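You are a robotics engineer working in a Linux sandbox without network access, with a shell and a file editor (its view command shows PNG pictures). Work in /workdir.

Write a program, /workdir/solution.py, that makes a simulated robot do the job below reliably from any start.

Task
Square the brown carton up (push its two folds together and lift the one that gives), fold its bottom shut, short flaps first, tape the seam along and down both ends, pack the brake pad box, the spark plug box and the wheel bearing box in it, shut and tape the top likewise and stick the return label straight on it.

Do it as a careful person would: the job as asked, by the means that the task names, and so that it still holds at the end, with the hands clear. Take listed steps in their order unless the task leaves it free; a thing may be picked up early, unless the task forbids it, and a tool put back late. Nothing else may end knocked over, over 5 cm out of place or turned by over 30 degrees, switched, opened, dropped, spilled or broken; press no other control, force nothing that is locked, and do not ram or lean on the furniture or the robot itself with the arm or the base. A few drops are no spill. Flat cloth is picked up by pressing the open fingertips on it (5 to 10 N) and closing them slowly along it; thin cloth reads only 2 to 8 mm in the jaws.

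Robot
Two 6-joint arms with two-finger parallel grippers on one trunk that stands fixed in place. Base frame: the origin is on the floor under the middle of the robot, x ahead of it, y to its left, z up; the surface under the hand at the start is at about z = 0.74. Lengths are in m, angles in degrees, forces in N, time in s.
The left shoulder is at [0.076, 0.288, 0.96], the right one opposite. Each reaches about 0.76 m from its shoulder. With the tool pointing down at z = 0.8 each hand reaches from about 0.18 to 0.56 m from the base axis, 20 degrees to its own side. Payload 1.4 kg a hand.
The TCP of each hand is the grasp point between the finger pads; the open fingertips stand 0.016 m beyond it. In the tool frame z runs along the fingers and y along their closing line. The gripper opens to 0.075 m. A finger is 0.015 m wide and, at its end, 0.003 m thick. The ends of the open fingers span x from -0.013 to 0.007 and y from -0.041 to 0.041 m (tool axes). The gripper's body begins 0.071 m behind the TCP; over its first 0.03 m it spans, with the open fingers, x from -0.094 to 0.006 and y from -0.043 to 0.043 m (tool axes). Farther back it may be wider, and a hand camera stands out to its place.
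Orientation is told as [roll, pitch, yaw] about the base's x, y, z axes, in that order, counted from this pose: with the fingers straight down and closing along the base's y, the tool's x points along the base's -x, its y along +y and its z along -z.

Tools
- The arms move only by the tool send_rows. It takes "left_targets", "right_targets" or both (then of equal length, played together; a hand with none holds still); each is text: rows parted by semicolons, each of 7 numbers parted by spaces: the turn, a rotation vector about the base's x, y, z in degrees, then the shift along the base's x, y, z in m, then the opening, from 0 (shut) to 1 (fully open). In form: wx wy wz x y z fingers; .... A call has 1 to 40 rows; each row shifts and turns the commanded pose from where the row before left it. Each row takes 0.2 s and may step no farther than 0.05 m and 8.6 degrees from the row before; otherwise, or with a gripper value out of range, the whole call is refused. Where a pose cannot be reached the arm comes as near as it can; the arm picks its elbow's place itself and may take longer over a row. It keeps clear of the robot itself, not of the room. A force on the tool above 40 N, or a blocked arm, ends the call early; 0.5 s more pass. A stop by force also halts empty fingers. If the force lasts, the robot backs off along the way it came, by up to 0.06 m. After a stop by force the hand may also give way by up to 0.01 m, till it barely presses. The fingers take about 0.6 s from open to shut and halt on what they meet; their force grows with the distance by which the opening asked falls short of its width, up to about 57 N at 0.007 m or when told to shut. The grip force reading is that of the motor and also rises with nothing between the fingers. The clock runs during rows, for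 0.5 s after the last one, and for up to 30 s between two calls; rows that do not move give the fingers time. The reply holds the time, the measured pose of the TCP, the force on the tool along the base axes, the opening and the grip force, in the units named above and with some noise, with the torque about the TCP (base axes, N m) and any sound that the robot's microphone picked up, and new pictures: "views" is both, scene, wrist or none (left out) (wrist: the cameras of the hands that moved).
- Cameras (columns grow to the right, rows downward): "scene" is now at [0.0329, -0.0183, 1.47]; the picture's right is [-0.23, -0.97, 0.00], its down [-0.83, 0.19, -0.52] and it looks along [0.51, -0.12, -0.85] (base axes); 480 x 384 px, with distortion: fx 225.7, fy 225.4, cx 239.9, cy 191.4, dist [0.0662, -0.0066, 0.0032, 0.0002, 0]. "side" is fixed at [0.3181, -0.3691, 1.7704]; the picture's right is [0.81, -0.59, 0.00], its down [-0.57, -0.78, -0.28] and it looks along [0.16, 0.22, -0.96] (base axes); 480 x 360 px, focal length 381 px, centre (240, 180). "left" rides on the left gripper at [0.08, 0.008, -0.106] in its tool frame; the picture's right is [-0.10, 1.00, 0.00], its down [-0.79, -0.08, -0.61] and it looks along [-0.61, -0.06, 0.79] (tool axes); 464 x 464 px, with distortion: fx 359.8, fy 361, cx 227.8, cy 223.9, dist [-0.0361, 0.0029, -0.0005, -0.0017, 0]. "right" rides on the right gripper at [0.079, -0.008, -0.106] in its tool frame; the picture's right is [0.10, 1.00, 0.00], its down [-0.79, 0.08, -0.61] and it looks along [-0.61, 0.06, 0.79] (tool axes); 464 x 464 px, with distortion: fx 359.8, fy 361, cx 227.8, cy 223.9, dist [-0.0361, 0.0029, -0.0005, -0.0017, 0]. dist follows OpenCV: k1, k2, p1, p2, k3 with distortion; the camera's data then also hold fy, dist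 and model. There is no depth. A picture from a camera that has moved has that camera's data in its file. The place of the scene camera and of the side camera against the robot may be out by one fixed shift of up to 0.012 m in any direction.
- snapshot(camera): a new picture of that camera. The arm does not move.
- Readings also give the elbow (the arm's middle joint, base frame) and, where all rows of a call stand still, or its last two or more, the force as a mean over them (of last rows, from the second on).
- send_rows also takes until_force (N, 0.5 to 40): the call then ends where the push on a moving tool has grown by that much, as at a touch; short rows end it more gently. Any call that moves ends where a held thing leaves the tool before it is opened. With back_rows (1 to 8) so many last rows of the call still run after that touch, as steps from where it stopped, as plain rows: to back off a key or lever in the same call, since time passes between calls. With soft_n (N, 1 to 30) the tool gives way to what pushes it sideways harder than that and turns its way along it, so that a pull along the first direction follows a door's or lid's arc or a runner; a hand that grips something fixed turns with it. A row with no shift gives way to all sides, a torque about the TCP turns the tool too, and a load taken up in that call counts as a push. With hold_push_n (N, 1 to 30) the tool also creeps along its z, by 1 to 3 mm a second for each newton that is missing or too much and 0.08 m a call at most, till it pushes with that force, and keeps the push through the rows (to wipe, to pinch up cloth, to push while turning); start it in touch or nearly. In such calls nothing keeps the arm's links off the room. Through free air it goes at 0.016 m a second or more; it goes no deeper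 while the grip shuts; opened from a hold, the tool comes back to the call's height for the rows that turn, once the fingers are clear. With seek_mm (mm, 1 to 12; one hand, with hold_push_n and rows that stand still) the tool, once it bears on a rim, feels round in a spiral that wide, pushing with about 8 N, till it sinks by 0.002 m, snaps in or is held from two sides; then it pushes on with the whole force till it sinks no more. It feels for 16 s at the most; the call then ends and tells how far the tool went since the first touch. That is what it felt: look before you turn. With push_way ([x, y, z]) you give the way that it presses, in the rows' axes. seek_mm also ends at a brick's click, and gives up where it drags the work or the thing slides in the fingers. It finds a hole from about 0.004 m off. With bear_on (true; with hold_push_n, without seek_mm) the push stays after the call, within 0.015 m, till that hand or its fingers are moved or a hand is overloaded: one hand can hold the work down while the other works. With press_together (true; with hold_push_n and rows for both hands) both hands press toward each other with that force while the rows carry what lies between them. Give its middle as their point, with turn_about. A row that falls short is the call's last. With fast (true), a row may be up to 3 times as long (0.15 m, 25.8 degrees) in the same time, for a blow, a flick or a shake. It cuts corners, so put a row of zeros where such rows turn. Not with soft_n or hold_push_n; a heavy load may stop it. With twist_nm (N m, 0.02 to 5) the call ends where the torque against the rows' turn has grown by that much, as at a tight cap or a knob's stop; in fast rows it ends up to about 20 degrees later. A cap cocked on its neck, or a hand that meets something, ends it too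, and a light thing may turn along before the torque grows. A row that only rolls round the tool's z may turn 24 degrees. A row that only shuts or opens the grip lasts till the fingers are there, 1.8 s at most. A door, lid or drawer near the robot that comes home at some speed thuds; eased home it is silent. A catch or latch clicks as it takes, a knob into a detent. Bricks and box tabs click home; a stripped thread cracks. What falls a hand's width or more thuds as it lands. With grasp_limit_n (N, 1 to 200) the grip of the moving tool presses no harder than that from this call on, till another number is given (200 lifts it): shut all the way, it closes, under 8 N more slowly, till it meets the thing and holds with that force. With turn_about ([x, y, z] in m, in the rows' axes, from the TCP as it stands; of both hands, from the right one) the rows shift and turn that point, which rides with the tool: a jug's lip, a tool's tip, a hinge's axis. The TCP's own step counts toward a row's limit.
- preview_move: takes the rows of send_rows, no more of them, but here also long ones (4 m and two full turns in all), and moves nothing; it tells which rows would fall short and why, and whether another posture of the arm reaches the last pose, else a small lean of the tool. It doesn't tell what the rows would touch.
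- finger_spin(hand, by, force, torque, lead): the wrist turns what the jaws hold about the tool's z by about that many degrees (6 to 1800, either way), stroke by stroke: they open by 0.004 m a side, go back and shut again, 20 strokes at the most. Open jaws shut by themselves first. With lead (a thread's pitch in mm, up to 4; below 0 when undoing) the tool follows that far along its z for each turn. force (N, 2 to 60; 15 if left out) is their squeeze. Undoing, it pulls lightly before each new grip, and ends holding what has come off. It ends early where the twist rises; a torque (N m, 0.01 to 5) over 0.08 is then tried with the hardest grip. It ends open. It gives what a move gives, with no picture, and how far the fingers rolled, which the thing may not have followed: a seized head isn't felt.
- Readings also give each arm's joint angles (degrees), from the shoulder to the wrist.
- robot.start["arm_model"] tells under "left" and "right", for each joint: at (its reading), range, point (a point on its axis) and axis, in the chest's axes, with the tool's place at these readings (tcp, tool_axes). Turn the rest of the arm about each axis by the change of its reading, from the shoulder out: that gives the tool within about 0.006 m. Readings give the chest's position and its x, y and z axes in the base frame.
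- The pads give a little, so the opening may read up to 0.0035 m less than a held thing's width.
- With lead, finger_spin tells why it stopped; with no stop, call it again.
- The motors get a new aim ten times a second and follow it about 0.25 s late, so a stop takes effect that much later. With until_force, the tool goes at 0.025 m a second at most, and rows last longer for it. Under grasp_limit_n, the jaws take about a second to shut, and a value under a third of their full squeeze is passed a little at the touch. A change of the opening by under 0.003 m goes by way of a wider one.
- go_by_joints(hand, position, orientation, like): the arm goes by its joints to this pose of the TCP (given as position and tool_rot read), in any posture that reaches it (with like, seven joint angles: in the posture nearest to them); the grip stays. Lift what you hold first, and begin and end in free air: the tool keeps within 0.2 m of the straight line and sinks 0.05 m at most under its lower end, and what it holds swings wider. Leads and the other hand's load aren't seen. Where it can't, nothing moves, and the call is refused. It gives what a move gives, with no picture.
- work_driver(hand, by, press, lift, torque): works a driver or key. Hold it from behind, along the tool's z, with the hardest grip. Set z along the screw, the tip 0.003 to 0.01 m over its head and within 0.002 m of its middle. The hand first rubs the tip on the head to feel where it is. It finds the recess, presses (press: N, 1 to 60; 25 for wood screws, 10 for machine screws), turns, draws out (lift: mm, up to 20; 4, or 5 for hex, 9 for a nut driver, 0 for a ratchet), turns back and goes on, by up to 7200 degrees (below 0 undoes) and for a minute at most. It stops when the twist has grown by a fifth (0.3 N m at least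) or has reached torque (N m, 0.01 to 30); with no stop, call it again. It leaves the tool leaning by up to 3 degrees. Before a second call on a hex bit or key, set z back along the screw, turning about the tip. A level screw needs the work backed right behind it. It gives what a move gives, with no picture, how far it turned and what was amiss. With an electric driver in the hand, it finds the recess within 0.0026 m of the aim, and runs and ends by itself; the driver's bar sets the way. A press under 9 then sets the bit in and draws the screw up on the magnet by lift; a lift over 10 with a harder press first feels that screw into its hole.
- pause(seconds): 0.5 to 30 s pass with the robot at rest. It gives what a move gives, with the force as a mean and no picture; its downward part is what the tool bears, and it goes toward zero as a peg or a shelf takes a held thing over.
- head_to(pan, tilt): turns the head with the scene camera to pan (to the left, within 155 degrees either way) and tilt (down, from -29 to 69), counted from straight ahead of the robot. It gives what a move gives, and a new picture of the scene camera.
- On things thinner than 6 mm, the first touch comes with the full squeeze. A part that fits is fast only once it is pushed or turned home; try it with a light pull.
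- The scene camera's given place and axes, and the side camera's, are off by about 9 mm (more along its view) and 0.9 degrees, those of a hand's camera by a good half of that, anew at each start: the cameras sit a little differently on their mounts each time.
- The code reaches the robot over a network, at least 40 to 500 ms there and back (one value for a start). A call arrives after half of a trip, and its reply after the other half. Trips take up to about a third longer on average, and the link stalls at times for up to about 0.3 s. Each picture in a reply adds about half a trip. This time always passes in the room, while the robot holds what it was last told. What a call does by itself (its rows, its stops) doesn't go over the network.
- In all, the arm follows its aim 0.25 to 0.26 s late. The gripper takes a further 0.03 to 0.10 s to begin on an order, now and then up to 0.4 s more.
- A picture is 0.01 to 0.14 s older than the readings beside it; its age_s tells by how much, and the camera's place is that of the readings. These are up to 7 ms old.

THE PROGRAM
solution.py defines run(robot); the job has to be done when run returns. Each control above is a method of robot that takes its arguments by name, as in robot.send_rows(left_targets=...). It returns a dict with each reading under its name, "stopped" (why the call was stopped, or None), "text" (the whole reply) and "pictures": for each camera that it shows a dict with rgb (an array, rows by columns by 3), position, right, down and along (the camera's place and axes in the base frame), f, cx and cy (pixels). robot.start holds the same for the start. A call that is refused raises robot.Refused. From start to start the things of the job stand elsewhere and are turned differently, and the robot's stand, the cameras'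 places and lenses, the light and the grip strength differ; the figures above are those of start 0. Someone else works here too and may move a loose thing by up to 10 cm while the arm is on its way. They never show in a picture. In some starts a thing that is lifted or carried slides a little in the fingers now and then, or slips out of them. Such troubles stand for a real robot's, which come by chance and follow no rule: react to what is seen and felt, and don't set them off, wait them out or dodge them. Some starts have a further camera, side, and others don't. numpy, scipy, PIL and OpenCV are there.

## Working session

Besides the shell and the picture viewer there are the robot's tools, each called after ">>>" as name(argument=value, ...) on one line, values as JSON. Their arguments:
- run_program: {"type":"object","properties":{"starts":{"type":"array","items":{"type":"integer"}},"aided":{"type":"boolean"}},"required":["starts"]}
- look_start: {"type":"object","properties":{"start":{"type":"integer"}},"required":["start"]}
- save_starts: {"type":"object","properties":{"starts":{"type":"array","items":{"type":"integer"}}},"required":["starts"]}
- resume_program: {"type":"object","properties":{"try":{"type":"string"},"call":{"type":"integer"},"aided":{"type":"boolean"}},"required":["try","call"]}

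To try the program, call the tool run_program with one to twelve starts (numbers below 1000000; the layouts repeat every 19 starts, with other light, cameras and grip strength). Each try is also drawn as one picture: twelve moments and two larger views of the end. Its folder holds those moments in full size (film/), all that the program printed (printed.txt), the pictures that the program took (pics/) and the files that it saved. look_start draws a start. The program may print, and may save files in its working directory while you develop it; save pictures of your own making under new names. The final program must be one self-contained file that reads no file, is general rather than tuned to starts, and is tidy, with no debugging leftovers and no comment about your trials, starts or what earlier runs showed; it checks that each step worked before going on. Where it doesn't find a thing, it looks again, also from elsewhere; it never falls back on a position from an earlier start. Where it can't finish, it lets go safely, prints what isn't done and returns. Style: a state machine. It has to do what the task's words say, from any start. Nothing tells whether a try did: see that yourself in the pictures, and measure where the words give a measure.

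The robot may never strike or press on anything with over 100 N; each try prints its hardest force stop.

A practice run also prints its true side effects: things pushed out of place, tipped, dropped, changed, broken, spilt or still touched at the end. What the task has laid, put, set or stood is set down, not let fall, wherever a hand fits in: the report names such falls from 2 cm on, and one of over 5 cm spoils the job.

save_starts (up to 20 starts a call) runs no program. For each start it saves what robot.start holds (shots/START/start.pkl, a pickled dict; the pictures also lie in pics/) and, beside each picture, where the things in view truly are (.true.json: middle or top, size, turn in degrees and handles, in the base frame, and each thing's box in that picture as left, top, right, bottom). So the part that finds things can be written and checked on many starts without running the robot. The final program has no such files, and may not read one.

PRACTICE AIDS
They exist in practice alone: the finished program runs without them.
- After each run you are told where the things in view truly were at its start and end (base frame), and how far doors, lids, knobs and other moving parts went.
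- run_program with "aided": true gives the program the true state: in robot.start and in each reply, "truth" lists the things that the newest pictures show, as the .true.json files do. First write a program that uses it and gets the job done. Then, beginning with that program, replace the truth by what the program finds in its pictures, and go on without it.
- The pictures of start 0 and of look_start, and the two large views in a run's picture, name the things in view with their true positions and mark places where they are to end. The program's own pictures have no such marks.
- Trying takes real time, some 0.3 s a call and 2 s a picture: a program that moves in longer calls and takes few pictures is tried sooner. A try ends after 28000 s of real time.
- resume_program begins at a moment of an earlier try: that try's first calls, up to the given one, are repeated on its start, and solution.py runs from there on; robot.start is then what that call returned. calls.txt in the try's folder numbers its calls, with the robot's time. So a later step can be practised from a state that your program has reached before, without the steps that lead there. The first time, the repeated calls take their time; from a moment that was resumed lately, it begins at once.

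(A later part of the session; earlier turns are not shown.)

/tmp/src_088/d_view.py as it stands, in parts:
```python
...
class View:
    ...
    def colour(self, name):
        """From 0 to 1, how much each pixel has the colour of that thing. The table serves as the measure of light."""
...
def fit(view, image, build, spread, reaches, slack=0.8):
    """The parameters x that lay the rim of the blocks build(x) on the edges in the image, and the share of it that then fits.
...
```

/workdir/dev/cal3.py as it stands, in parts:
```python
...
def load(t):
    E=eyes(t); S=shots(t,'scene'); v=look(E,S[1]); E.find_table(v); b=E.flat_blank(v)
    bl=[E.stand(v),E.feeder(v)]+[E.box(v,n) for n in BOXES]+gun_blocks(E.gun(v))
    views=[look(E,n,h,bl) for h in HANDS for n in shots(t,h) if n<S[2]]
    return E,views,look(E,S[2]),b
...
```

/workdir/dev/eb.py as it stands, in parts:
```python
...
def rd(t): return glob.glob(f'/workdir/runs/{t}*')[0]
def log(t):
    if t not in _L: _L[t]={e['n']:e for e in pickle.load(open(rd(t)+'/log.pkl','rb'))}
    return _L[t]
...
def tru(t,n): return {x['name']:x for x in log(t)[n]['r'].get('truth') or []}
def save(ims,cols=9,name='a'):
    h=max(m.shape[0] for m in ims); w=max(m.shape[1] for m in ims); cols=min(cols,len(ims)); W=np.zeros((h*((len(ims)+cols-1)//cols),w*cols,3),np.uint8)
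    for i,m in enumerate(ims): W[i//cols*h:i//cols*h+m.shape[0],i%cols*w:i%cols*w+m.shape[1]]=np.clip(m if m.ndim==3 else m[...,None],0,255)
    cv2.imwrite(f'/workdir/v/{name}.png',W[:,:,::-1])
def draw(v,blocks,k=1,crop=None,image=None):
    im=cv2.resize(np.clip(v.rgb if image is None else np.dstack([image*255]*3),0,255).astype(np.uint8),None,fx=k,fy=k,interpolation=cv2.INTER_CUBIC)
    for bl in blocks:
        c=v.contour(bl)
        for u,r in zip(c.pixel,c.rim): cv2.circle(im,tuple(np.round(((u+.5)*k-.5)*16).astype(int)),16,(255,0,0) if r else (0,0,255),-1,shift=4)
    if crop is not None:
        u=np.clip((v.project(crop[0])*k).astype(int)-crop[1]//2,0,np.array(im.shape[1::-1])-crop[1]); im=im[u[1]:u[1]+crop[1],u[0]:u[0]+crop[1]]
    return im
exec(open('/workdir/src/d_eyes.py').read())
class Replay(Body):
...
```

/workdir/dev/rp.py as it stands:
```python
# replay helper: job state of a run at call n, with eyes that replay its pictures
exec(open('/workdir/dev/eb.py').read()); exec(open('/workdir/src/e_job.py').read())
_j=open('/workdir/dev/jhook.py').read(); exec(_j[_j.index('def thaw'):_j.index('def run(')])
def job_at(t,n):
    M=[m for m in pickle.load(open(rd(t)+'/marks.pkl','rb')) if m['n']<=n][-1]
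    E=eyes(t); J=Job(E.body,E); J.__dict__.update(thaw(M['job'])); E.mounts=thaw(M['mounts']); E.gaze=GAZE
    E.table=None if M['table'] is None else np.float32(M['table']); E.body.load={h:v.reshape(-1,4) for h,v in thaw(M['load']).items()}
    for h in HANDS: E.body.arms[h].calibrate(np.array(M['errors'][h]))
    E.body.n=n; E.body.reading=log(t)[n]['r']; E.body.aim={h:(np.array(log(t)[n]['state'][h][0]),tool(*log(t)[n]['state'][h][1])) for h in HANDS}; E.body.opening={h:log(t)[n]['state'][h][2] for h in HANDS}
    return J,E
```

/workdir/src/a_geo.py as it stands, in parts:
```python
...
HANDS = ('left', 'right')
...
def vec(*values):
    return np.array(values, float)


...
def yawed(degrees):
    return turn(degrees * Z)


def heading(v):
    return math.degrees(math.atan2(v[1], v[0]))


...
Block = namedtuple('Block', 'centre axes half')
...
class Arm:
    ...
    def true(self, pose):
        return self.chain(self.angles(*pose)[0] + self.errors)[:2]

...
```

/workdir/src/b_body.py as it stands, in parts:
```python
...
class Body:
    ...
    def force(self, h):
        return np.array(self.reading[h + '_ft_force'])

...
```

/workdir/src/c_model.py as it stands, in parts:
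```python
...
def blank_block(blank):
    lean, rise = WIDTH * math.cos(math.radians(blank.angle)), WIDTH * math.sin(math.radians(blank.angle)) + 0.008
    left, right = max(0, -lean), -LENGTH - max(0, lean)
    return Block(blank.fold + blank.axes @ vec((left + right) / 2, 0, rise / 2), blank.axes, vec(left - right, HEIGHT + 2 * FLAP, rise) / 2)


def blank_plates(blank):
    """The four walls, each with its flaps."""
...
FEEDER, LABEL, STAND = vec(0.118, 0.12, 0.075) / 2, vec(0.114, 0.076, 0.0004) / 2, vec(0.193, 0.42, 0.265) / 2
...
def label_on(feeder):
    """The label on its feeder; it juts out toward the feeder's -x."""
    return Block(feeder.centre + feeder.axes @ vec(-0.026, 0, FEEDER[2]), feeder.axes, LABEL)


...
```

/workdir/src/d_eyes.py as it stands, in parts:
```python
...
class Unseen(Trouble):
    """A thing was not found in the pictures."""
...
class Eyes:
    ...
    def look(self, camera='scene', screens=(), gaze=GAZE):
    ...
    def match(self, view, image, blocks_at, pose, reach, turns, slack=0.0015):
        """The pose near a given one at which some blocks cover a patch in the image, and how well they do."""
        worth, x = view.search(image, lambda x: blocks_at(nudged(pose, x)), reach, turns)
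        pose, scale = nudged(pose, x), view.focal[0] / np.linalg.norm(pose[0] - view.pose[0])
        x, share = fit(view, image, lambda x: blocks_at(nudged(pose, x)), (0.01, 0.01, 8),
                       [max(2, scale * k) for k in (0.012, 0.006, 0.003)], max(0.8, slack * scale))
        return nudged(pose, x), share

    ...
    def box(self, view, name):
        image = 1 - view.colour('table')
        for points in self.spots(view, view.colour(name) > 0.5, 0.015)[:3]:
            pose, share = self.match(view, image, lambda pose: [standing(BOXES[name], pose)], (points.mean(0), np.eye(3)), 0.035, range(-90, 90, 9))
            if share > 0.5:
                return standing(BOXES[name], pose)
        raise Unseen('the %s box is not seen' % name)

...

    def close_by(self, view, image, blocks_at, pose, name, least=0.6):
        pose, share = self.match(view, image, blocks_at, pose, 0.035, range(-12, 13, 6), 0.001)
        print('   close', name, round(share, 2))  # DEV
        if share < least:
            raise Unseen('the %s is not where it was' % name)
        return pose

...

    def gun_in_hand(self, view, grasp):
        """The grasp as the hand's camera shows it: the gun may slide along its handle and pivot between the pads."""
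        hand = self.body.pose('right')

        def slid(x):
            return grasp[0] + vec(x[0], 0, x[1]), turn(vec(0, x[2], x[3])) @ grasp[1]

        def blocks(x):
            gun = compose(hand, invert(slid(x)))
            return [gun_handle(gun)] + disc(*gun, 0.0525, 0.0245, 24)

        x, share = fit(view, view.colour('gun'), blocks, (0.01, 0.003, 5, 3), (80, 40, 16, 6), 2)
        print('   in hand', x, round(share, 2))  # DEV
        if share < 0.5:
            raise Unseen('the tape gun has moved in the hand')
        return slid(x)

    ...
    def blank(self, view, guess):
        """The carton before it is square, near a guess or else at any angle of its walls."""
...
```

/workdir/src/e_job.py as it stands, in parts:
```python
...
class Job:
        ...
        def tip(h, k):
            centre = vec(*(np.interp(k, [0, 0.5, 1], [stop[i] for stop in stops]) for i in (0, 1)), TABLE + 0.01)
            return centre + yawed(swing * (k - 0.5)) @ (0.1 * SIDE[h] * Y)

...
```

View /workdir/v/a.png

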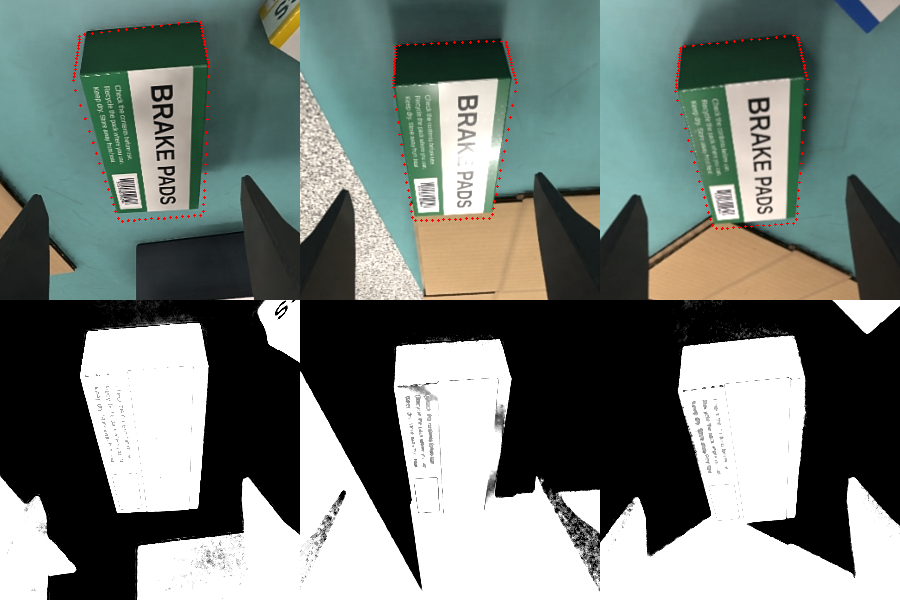

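```bash
cd /workdir; python3 - <<'E'
p='src/d_eyes.py'; s=open(p).read()
a=s.index("    def close_by("); b=s.index("    def gun_in_hand(")
s=s[:a]+'''    def close_by(self, view, image, blocks_at, pose, name):
        """A thing's pose as a hand's camera sees it, its height included."""
        pose = self.match(view, image, blocks_at, pose, 0.035, range(-12, 13, 6), 0.002)[0]

        def moved(x):
            return pose[0] + x[:3], yawed(x[3]) @ pose[1]

        x, share = fit(view, image, lambda x: blocks_at(moved(x)), (0.006, 0.006, 0.005, 3), (10, 6, 3), 1.8)
        print('   close', name, round(share, 2), x.round(3))  # DEV
        if share < 0.5:
            raise Unseen('the %s is not where it was' % name)
        return moved(x)

    def box_close_by(self, view, name, box):
        return Block(*self.close_by(view, 1 - view.colour('table'), lambda pose: [Block(*pose, box.half)], box[:2], name + ' box'), box.half)

    def gun_close_by(self, view, gun):
        return self.close_by(view, view.colour('red'), gun_red_parts, gun, 'tape gun')

    def label_close_by(self, view, feeder):
        image = cv2.morphologyEx(view.colour('white'), cv2.MORPH_CLOSE, np.ones((7, 7)))
        return Block(*self.close_by(view, image, lambda pose: [Block(*pose, LABEL)], label_on(feeder)[:2], 'label'), LABEL)

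'''+s[b:]
open(p,'w').write(s)
E
cat > /tmp/t.py <<'E'
exec(open('/workdir/dev/rp.py').read())
np.set_printoptions(precision=3,suppress=True,linewidth=150)
for t,n0,n,name in (('097_start3',42,44,'brake'),('097_start13',72,74,'brake'),('097_start0',72,74,'brake'),('097_start0',42,44,'spark'),('097_start13',42,44,'spark')):
    J,E=job_at(t,n0); v=look(E,n,'left'); b=E.box_close_by(v,name,J.things[name]); print(b.centre-J.things[name].centre)
ims=[]
J,E=job_at('097_start13',101); v=look(E,101); c=J.things['brake'].centre
ims.append(draw(v,[[J.things['brake']]],k=4,crop=(c,300))); ims.append(draw(v,[],k=4,crop=(c,300),image=1-v.colour('table')));ims.append(draw(v,[],k=4,crop=(c,300),image=v.colour('brake')))
for m in pickle.load(open(rd('097_start0')+'/marks.pkl','rb')):
    if m['state']=='straighten':
        J,E=job_at('097_start0',m['n']); print(m['n'],blank_block(J.blank).centre,heading(J.blank.axes[:,0]),J.blank.angle,J.work_x, tru('097_start0',m['n']).get('brown carton',{}).get('yaw'))
print(J.things)
save(ims,3)
E
python3 /tmp/t.py
```

```text
   close brake box 1.0 [ 0.004 -0.001 -0.008 -0.917]
[-0.004  0.001 -0.008]
   close brake box 0.81 [-0.    -0.004 -0.007  0.177]
[ 0.    -0.003 -0.007]
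   close brake box 0.92 [ 0.001 -0.002 -0.005 -0.023]
[-0.001 -0.002 -0.005]
   close spark box 0.99 [ 0.002 -0.002 -0.004 -0.044]
[ 0.004 -0.001 -0.004]
   close spark box 0.81 [-0.001 -0.003 -0.003  0.168]
[-0.005  0.003 -0.003]
114 [ 0.453 -0.367  0.745] 71.85434971682047 0.7504702455007431 0.39 -108.0
123 [ 0.407 -0.266  0.744] 83.36683489105367 0.26475315512375336 0.39 -97.0
132 [ 0.392 -0.258  0.745] 80.08343695525349 0.687856917266787 0.39 -100.0
141 [ 0.393 -0.256  0.745] 78.9252041440061 0.5489677966436819 0.39 -101.0
150 [ 0.394 -0.257  0.745] 79.29069687618826 0.5431866341503296 0.39 -101.0
159 [ 0.394 -0.256  0.745] 78.94244513713406 0.53582401174496 0.39 -101.0
168 [ 0.394 -0.256  0.745] 79.20672573377946 0.5573753546596678 0.39 -101.0
177 [ 0.395 -0.256  0.745] 79.11706300807833 0.48569841500210786 0.39 -101.0
{'stand': Block(centre=array([ 0.864, -0.355,  0.847]), axes=array([[ 0.906, -0.025,  0.422],
       [ 0.022,  1.   ,  0.01 ],
       [-0.423,  0.   ,  0.906]]), half=array([0.06 , 0.21 , 0.146])), 'feeder': Block(centre=array([ 0.596, -0.021,  0.777]), axes=array([[ 1.   ,  0.011,  0.   ],
       [-0.011,  1.   ,  0.   ],
       [ 0.   ,  0.   ,  1.   ]]), half=array([0.059, 0.06 , 0.037])), 'spark': Block(centre=array([0.49 , 0.17 , 0.753]), axes=array([[-0.776, -0.631,  0.   ],
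       [ 0.631, -0.776,  0.   ],
       [ 0.   ,  0.   ,  1.   ]]), half=array([0.045, 0.024, 0.013])), 'brake': Block(centre=array([0.366, 0.171, 0.757]), axes=array([[ 0.963, -0.271,  0.   ],
       [ 0.271,  0.963,  0.   ],
       [ 0.   ,  0.   ,  1.   ]]), half=array([0.052, 0.027, 0.017])), 'bearing': Block(centre=array([0.34 , 0.17 , 0.752]), axes=array([[-0.965,  0.263,  0.   ],
       [-0.263, -0.965,  0.   ],
       [ 0.   ,  0.   ,  1.   ]]), half=array([0.027, 0.027, 0.012]))}
```

View /workdir/v/a.png

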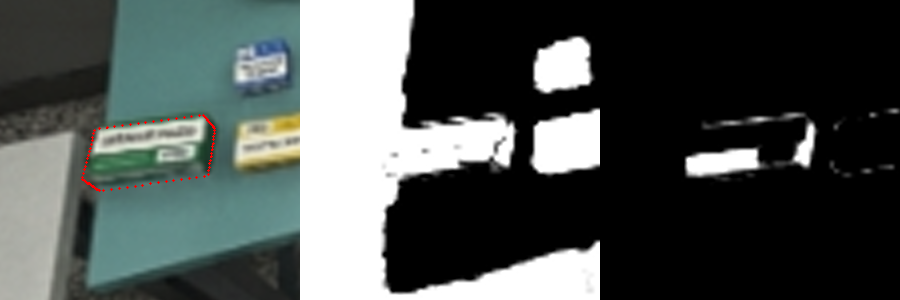

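```bash
cd /workdir; cat > /tmp/t.py <<'E'
exec(open('/workdir/dev/rp.py').read())
np.set_printoptions(precision=3,suppress=True,linewidth=170)
t='097_start0'; N={'spark':'spark plug box','brake':'brake pad box','bearing':'wheel bearing box'}
for m in pickle.load(open(rd(t)+'/marks.pkl','rb'))[1:7]:
    J,E=job_at(t,m['n']); T={}
    for n in range(1,m['n']+1): T.update(tru(t,n))
    print(m['n'],m['state'],*[(k,J.things[k].centre[:2],round(heading(J.things[k].axes[:,0])),T[N[k]]['centre'][:2],T[N[k]]['yaw']) for k in N if k in J.things and N[k] in T])
for n0 in (114,132):
  J,E=job_at(t,n0); B=E.body
  for n in range(n0+1,n0+8):
    B.reading=log(t)[n]['r']; print(n,*[(B.tip(h),B.force(h).round()) for h in HANDS], B.pose('left')[1][:,2].round(2),B.pose('right')[1][:,2].round(2))
J,E=job_at(t,132); v=look(E,132); save([draw(v,[blank_plates(J.blank)]+[[J.things[k]] for k in N],k=2.5,crop=(vec(.42,-.12,.74),600))[100:500]])
E
python3 /tmp/t.py
```

```text
42 clear ('spark', array([0.49 , 0.118]), -38, [0.503, 0.131], -38.0) ('brake', array([ 0.375, -0.047]), -62, [0.385, -0.037], -60.0) ('bearing', array([0.37 , 0.067]), -15, [0.38, 0.076], 166.0)
64 clear ('spark', array([0.49, 0.17]), 141, [0.496, 0.184], -37.0) ('brake', array([ 0.375, -0.047]), -62, [0.385, -0.037], -60.0) ('bearing', array([0.37 , 0.067]), -15, [0.38, 0.076], 166.0)
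66 recover ('spark', array([0.49, 0.17]), 141, [0.496, 0.184], -37.0) ('brake', array([ 0.375, -0.047]), -62, [0.385, -0.037], -60.0) ('bearing', array([0.37 , 0.067]), -15, [0.38, 0.076], 166.0)
72 clear ('spark', array([0.49, 0.17]), 141, [0.496, 0.184], -37.0) ('brake', array([ 0.375, -0.047]), -62, [0.385, -0.037], -60.0) ('bearing', array([0.37 , 0.067]), -15, [0.38, 0.076], 166.0)
93 clear ('spark', array([0.49, 0.17]), 141, [0.496, 0.184], -37.0) ('brake', array([0.39, 0.17]), 119, [0.394, 0.181], -60.0) ('bearing', array([0.37 , 0.067]), -15, [0.38, 0.076], 166.0)
114 clear ('spark', array([0.49, 0.17]), 141, [0.496, 0.184], -37.0) ('brake', array([0.365, 0.171]), 16, [0.419, 0.185], -77.0) ('bearing', array([0.34, 0.17]), -165, [0.351, 0.176], -163.0)
115 (array([ 0.464, -0.267,  0.794]), array([-3.,  5.,  1.])) (array([ 0.17 , -0.553,  1.003]), array([ 0., -0.,  1.])) [ 0.55 -0.48 -0.68] [ 0.12 -0.21 -0.97]
116 (array([ 0.465, -0.27 ,  0.796]), array([-2.,  3.,  0.])) (array([ 0.429, -0.466,  0.794]), array([-2.,  1.,  0.])) [ 0.56 -0.49 -0.67] [ 0.2   0.36 -0.91]
117 (array([ 0.465, -0.27 ,  0.796]), array([-2.,  3.,  0.])) (array([ 0.429, -0.466,  0.794]), array([-2.,  1.,  0.])) [ 0.56 -0.49 -0.67] [ 0.2   0.36 -0.91]
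118 (array([ 0.459, -0.259,  0.746]), array([-4.,  5.,  7.])) (array([ 0.431, -0.468,  0.753]), array([-2., -1.,  8.])) [ 0.54 -0.45 -0.71] [ 0.19  0.36 -0.91]
119 (array([ 0.365, -0.103,  0.745]), array([ 1., -1.,  6.])) (array([ 0.41 , -0.343,  0.751]), array([ 0., -8., 10.])) [ 0.58 -0.47 -0.67] [ 0.26  0.21 -0.94]
120 (array([ 0.361, -0.098,  0.787]), array([-1., -1., -1.])) (array([ 0.392, -0.302,  0.79 ]), array([ 1., -0., -1.])) [ 0.57 -0.46 -0.68] [ 0.2   0.35 -0.91]
121 (array([0.173, 0.555, 0.997]), array([ 0., -0., -1.])) (array([ 0.39 , -0.301,  0.79 ]), array([ 0.,  1., -1.])) [ 0.11  0.21 -0.97] [ 0.19  0.36 -0.91]
133 (array([ 0.392, -0.156,  0.796]), array([-3.,  3.,  0.])) (array([ 0.172, -0.552,  0.995]), array([ 1.,  0., -1.])) [ 0.3  -0.27 -0.91] [ 0.13 -0.2  -0.97]
134 (array([ 0.395, -0.158,  0.797]), array([-2.,  2.,  0.])) (array([ 0.382, -0.36 ,  0.794]), array([-1.,  0.,  1.])) [ 0.31 -0.27 -0.91] [ 0.22  0.35 -0.91]
135 (array([ 0.395, -0.158,  0.797]), array([-2.,  2.,  0.])) (array([ 0.382, -0.36 ,  0.794]), array([-1.,  0.,  1.])) [ 0.31 -0.27 -0.91] [ 0.22  0.35 -0.91]
136 (array([ 0.385, -0.145,  0.745]), array([-1.,  0.,  9.])) (array([ 0.374, -0.358,  0.753]), array([-1., -1., 10.])) [ 0.27 -0.22 -0.94] [ 0.18  0.36 -0.91]
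137 (array([ 0.378, -0.115,  0.745]), array([ 3., -4.,  5.])) (array([ 0.39 , -0.35 ,  0.751]), array([ -1., -10.,  12.])) [ 0.35 -0.3  -0.89] [ 0.22  0.18 -0.96]
138 (array([ 0.367, -0.096,  0.784]), array([-1.,  0., -3.])) (array([ 0.386, -0.302,  0.791]), array([-0.,  1., -1.])) [ 0.31 -0.26 -0.92] [ 0.2   0.35 -0.91]
139 (array([0.175, 0.564, 1.007]), array([0., 2., 0.])) (array([ 0.384, -0.302,  0.791]), array([ 0.,  2., -1.])) [ 0.12  0.25 -0.96] [ 0.19  0.36 -0.91]
```

View /workdir/v/a.png

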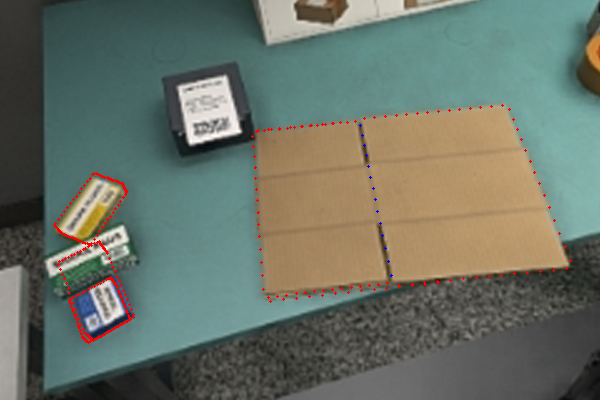

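```bash
cd /workdir; for s in 0 3 13; do ls --time-style=full-iso -l runs/097_start$s/c0*scene.png runs/097_start$s/log.pkl runs/097_start$s/film.png | awk '{print $7,$9}' | sed -n '1p;$p'; done; cat dev/hook.py | head -70; ls dev; python3 -c "
import json;d=json.load(open('dev/layouts2.json'));print(list(d)[:30] if isinstance(d,dict) else len(d)); k=list(d)[0] if isinstance(d,dict) else 0; print(str(d[k])[:900])"
```

```text
04:48:41.086494616 runs/097_start0/c005_scene.png
04:53:05.202482755 runs/097_start0/log.pkl
04:48:41.794494584 runs/097_start3/c005_scene.png
04:50:18.172652093 runs/097_start3/log.pkl
04:48:43.042494528 runs/097_start13/c005_scene.png
04:51:06.845003928 runs/097_start13/log.pkl
import pickle, sys, time
np.set_printoptions(precision=4,suppress=True,linewidth=200)
A=vec
def R2rpy(R): return Rotation.from_matrix(R@DOWN).as_euler('xyz',degrees=True)
class Dev(Body):
    def __init__(s,robot,state=None):
        if state and 'arm_model' not in robot.start:
            robot.start['arm_model']=ARM
        Body.__init__(s,robot); s.log=[]; s.n=0; s.last=robot.start
        if state:
            s.aim={h:(np.array(state[h][0]),tool(*state[h][1])) for h in HANDS}; s.opening={h:state[h][2] for h in HANDS}; s.n=state['n']
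    def state(s):
        d={h:([round(float(v),5) for v in s.aim[h][0]],[round(float(v),3) for v in R2rpy(s.aim[h][1])],float(s.opening[h])) for h in HANDS}; d['n']=s.n
        return d
    def call(s,name,**k):
        if s.log: s.log[-1]['state']=s.state()
        r=Body.call(s,name,**k); s.n+=1; s.last=r
        if 'heard' in r.get('text',''): print('>%d%s'%(s.n,r['text'].split('heard:')[1].split('\n')[0]),end=' ')
        s.log.append(dict(n=s.n,name=name,state=s.state(),r={k:v for k,v in s.reading.items() if k!='pictures'},pics={c:{a:b for a,b in p.items() if a!='rgb'} for c,p in r['pictures'].items()}))
        for c,p in r['pictures'].items(): cv2.imwrite('c%03d_%s.png'%(s.n,c),np.ascontiguousarray(p['rgb'][:,:,::-1]))
        return r
    def flush(s):
        if s.log: s.log[-1]['state']=s.state()
        pickle.dump(s.log,open('log.pkl','wb'))
    def truth(s): return {t['name']:t for t in s.last.get('truth') or []}
    def rep(s,tag='',cam='scene'):
        for c in cam.split(): s.call('snapshot',camera=c)
        T=s.truth(); c=T.get('brown carton',{})
        print(s.n,tag,'Fl',s.force('left').round(),'Fr',s.force('right').round(),c.get('centre'),c.get('yaw'),c.get('tilt'),'|',' '.join('%s %.0f'%(''.join(w[0] for w in n.split()[2:]),t['now']) for n,t in T.items() if 'now' in t and 'back wall' not in n and abs(t['now'])>2.5))
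        for n,t in T.items():
            if ('tape' in n or 'strip' in n) and 'gun' not in n: print(t)
def run(robot):
    b=Dev(robot,globals().get('STATE'))
    try: exp(b)
    except Trouble as e: print('TROUBLE',b.n,e,[v for k,v in b.last.items() if 'reach' in k])
    finally: b.flush()
def seq(L): return {h:[w[h] for w in L] for h in L[0]}
ARM={'left': {'at': [35.11, 22.28, 0.0, 83.17, 74.2, 90.71, 34.28], 'range': [[-148.0, 173.0], [-88.0, 118.0], [0.0, 0.0], [2.0, 175.0], [-88.0, 88.0], [2.0, 178.0], [-118.0, 118.0]], 'point': [[0.06, 0.3, -0.0409], [0.0763, 0.2885, 0.0], [0.0763, 0.2885, 0.0], [0.1582, 0.2309, 0.2443], [0.3645, 0.0859, 0.2368], [0.3972, 0.0629, 0.1631], [0.3653, 0.0859, 0.1275]], 'axis': [[0.0, 0.0, -1.0], [0.5752, 0.818, 0.0], [0.0, 0.0, 0.0], [0.5752, 0.818, 0.0], [0.5752, 0.818, 0.0], [0.818, -0.5752, 0.006], [-0.012, -0.0068, 0.9999]], 'slides': [False, False, False, False, False, False, False], 'tcp': [0.3229, 0.0874, -0.004], 'tool_axes': [[-0.9998, 0.0145, -0.0119], [0.0144, 0.9999, 0.0069], [0.012, 0.0068, -0.9999]]}, 'right': {'at': [8.15, 2.92, 0.0, 107.4, 69.72, 90.65, 7.78], 'range': [[-148.0, 173.0], [-88.0, 118.0], [0.0, 0.0], [2.0, 175.0], [-88.0, 88.0], [2.0, 178.0], [-118.0, 118.0]], 'point': [[0.06, -0.3, -0.0409], [0.0798, -0.2971, 0.0], [0.0798, -0.2971, 0.0], [0.0931, -0.2952, 0.2637], [0.3412, -0.2597, 0.2348], [0.3802, -0.2541, 0.1608], [0.3412, -0.2601, 0.1255]], 'axis': [[0.0, 0.0, 1.0], [-0.1417, 0.9899, 0.0], [0.0, 0.0, 0.0], [-0.1417, 0.9899, 0.0], [-0.1417, 0.9899, 0.0], [-0.9899, -0.1417, 0.0006], [0.001, -0.0113, -0.9999]], 'slides': [False, False, False, False, False, False, False], 'tcp': [0.2973, -0.2619, -0.0055], 'tool_axes': [[-1.0, -0.0064, -0.0009], [-0.0064, 0.9999, -0.0113], [0.001, -0.0113, -0.9999]]}}
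aik.py
b.sh
base.py
cal1.py
cal2.py
cal3.py
cam.py
cart.py
dry.py
dry2.py
eb.py
gun.py
hook.py
j.sh
jhook.py
kin.py
last.sh
lay.py
lay2.py
layouts.json
layouts2.json
lg.py
lib.py
mk.sh
mont.py
off.py
ops.py
ops2.py
ops3.py
ops4.py
probe.py
rl.py
rollp.py
rp.py
rs.sh
st.py
stages.py
truth.py
x0.py
x1.py
x10.py
x2.py
x3.py
x4.py
x5.py
x6.py
x7.py
x8.py
x9.py
xroute.py
xslip.py
xstep.py
y1.py
y2.py
y3.py
y4.py
y5.py
['0', '1', '2', '3', '4', '5', '6', '7', '8', '9', '10', '11', '12', '13', '14', '15', '16', '17', '18']
{'table': [[[1.0000213384628296, -0.9387483596801758]], [[0.9670659303665161, -0.12095339596271515]], [[0.959701418876648, 0.04441186040639877]], [[0.9546856880187988, 0.08704113960266113]], [[0.4575062096118927, 0.2383630871772766]], [[0.43460312485694885, 0.24173517525196075]], [[0.3237949311733246, 0.24443046748638153]], [[0.3204764425754547, 0.244401216506958]], [[0.31717437505722046, 0.2443714737892151]], [[0.31388863921165466, 0.24434120953083038]], [[0.3106190860271454, 0.2443104386329651]], [[0.30736568570137024, 0.2442791759967804]], [[0.3041282594203949, 0.2442474216222763]], [[0.300906777381897, 0.244215190410614]], [[0.2977010905742645, 0.24418248236179352]], [[0.2945111095905304, 0.24414929747581482]], [[0.2913367748260498, 0.2441156506538391]], [[0.28503453731536865, 0.24404698610305786]], [[0.28190645575523376, 0.24401196837425232]], [[0.2787936329841614, 0.243976518511772
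```

```bash
cd /workdir; cat dev/dry2.py | head -80; python3 - <<'E'
import json,glob,numpy as np
d=json.load(open('dev/layouts2.json'))
print(d['0'].keys())
for i in range(19):
    D={}
    for f in glob.glob(f'shots/{i}/pics/*.true.json'):
        T=json.load(open(f)); D.update({t['name']:t for t in (T if isinstance(T,list) else T.get('things',T))})
    tb=np.array(d[str(i)]['table'])[:,0]
    print(i,'tbl x>%.2f y %.2f..%.2f'%(tb[:,0].min(),tb[:,1].min(),tb[:,1].max()),*['%s %s'%(k[:5],'%.2f,%.2f,%d'%(*D[k]['centre'][:2],D[k]['yaw']) if k in D else '-') for k in ('brown carton','spark plug box','brake pad box','wheel bearing box','label feeder','red tape gun','leaflet')],sep='|')
E
ls shots
```

```text
import sys,pickle,os,glob,numpy as np
os.makedirs('/tmp/dry',exist_ok=True); src=open('/workdir/solution.py').read(); os.chdir('/tmp/dry')
G={}; exec(compile(src,'solution.py','exec'),G); tool,turn,R2rpy,Arm=[G[k] for k in('tool','turn','R2rpy','Arm')]
if os.environ.get('STIFF'): Arm.STIFFNESS=Arm.STIFFNESS*1e6
class Fake:
    class Refused(Exception): pass
    def __init__(s,a):
        if len(a)==1: s.start=pickle.load(open(f'/workdir/shots/{a[0]}/start.pkl','rb'))
        else:
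            L=pickle.load(open(glob.glob(f'/workdir/runs/{a[0]}_*/log.pkl')[0],'rb')); e=[e for e in L if e['n']==int(a[1])][0]; s.start=dict(e['r'],pictures={})
        s.k={h:Arm(G['ARM'][h],np.array([0,0,.96])) for h in G['ARM']}; s.r=dict(s.start); s.n=int(a[1]) if len(a)>1 else 0
        s.c={h:(np.array(s.r[h+'_position']),tool(*s.r[h+'_tool_rot'])) for h in s.k}
        if 'STATE' in G: s.c={h:(np.array(G['STATE'][h][0]),tool(*G['STATE'][h][1])) for h in s.k}
        s.r={k:v for k,v in s.r.items() if 'reach' not in k}
        s.things={n:G['Block'](np.array(t['centre']),G['yawed'](t['yaw']),np.array(t['size'])/2) for n,t in G.get('DRYTRUTH',{}).items() if 'size' in t and (n.endswith('box') or 'feeder' in n or 'gun' in n)}
    def out(s,cam=None):
        s.n+=1
        for h in s.k: s.r[h+'_position']=list(s.c[h][0]); s.r[h+'_tool_rot']=list(R2rpy(s.c[h][1]))
        s.r['left_opening']=float(os.environ.get('LW',0.052)); s.r['right_opening']=0.02
        s.r['pictures']={cam:dict(rgb=np.zeros((8,8,3),np.uint8))} if cam else {}; s.r['stopped']=None; s.r['text']=''
        return dict(s.r)
    def send_rows(s,**k):
        for h in s.k:
            if h+'_targets' in k:
                bad=[]; hit={}
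                for i,row in enumerate(k[h+'_targets'].split(';')):
                    x=np.array(row.split(),float); s.c[h]=(s.c[h][0]+x[3:6],turn(x[:3])@s.c[h][1]); m=s.k[h].room(*s.c[h])
                    if m<0: bad.append((round(float(m),1),i,np.degrees(s.k[h].angles(*s.c[h])[0]).round()))
                    if s.things and os.environ.get('STIFF'):
                        cs,rs=s.k[h].spheres(s.k[h].angles(*s.c[h])[0],G['hand_spheres'](x[6]))
                        for nm,bl in s.things.items():
                            g=(G['distance_to'](cs,bl)-rs).min()
                            if g<min(0.004,hit.get(nm,1)): hit[nm]=round(float(g),3)
                if hit: print(s.n+1,h,'NEAR',hit)
                if bad: print(s.n+1,h,s.c[h][0].round(3),'BAD',len(bad),min(bad,key=lambda b:b[0]))
        return s.out()
    def snapshot(s,camera): return s.out(camera)
    def go_by_joints(s,hand,position,orientation,like=None): s.c[hand]=(np.array(position),tool(*orientation)); return s.out()
    def pause(s,seconds): return s.out()
    def head_to(s,pan,tilt): return s.out('scene')
if len(sys.argv)==2:
    import json; G['DRYTRUTH']={'red tape gun':dict(centre=[0.484,-0.52,0.769],yaw=10)}
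    for f in glob.glob(f'/workdir/shots/{sys.argv[1]}/pics/*.true.json'):
        T=json.load(open(f)); G['DRYTRUTH'].update({t['name']:t for t in (T if isinstance(T,list) else T.get('things',T))})
G['run'](Fake(sys.argv[1:]))
dict_keys(['table', 'stand', 'feeder', 'gun', 'blank', 'spark', 'brake', 'bearing'])
0|tbl x>0.25 y -0.97..0.24|brown 0.49,-0.28,-108|spark 0.50,0.13,-38|brake 0.39,-0.04,-60|wheel 0.38,0.08,166|label 0.61,-0.01,-90|red t -|leafl -
1|tbl x>0.21 y -0.71..0.41|brown 0.38,-0.14,-86|spark 0.36,0.25,142|brake 0.35,0.08,-105|wheel 0.49,0.28,-176|label 0.56,0.14,-90|red t -|leafl -
2|tbl x>0.18 y -0.89..0.30|brown 0.43,-0.23,-92|spark 0.36,-0.00,-14|brake 0.27,0.16,-53|wheel 0.38,0.14,-52|label 0.51,0.10,-87|red t -|leafl 0.69,-0.22,-92
3|tbl x>0.26 y -0.65..0.32|brown 0.46,-0.21,-90|spark 0.35,0.13,139|brake 0.41,0.03,-8|wheel 0.50,0.19,81|label 0.61,0.04,-90|red t 0.48,-0.63,10|leafl -
4|tbl x>0.18 y -0.78..0.42|brown 0.37,-0.15,-63|spark 0.25,0.04,7|brake 0.25,0.17,168|wheel 0.39,0.30,-56|label 0.41,0.14,-119|red t -|leafl -
5|tbl x>0.25 y -0.84..0.35|brown 0.47,-0.13,-92|spark 0.41,0.23,169|brake 0.39,0.07,-92|wheel 0.52,0.21,134|label 0.51,0.08,-105|red t -|leafl -
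6|tbl x>0.26 y -0.78..0.44|brown 0.46,-0.11,-90|spark 0.46,0.07,173|brake 0.33,0.24,-91|wheel 0.47,0.17,96|label -|red t -|leafl -
7|tbl x>0.27 y -0.93..0.30|brown 0.42,-0.24,-1|spark 0.41,-0.05,-172|brake 0.33,0.08,-160|wheel 0.52,0.17,-165|label 0.60,-0.02,-103|red t 0.48,-0.56,-15|leafl -
8|tbl x>0.26 y -0.70..0.47|brown 0.46,-0.10,-86|spark 0.49,0.10,81|brake 0.36,0.30,61|wheel 0.50,0.35,-76|label 0.64,0.17,-84|red t -|leafl -
9|tbl x>0.25 y -0.71..0.48|brown 0.38,-0.05,-73|spark 0.48,0.17,-20|brake 0.36,0.22,103|wheel 0.50,0.33,87|label 0.65,0.17,-75|red t -|leafl -
10|tbl x>0.28 y -0.85..0.37|brown 0.52,-0.22,-111|spark 0.40,0.08,-110|brake 0.34,-0.05,-113|wheel 0.50,0.21,98|label -|red t -|leafl -
11|tbl x>0.14 y -0.77..0.43|brown 0.37,-0.12,-89|spark 0.35,0.10,-60|brake 0.20,0.10,-157|wheel 0.34,0.21,74|label 0.52,0.13,-94|red t -|leafl 0.65,-0.28,-88
12|tbl x>0.17 y -0.75..0.37|brown 0.36,-0.17,-95|spark 0.28,0.03,32|brake 0.25,0.20,-88|wheel 0.39,0.20,152|label 0.51,0.09,-90|red t -|leafl -
13|tbl x>0.31 y -0.62..0.36|brown 0.47,-0.17,-99|spark 0.55,0.03,85|brake 0.40,0.04,-98|wheel 0.52,0.18,89|label -|red t -|leafl -
14|tbl x>0.26 y -0.76..0.46|brown 0.46,-0.06,-90|spark 0.36,0.12,-65|brake 0.32,0.27,-93|wheel 0.55,0.32,61|label 0.61,0.19,-90|red t -|leafl -
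15|tbl x>0.26 y -0.84..0.36|brown 0.54,-0.17,-102|spark 0.42,0.07,-63|brake 0.54,0.19,5|wheel 0.33,0.06,-83|label 0.56,0.07,-103|red t -|leafl -
16|tbl x>0.17 y -0.76..0.43|brown 0.30,-0.13,-89|spark 0.35,0.10,-76|brake 0.26,0.13,-100|wheel 0.30,0.27,106|label 0.42,0.26,-91|red t -|leafl 0.69,-0.13,-100
17|tbl x>0.31 y -0.80..0.39|brown 0.49,-0.09,-66|spark 0.53,0.11,-162|brake 0.38,0.12,-165|wheel 0.53,0.22,-80|label -|red t -|leafl -
18|tbl x>0.32 y -0.82..0.40|brown 0.46,-0.12,-85|spark 0.51,0.12,-89|brake 0.40,0.04,2|wheel 0.50,0.22,119|label 0.62,0.14,-93|red t -|leafl -
0
1
10
11
12
13
14
15
16
17
18
2
3
4
5
6
7
8
9
```

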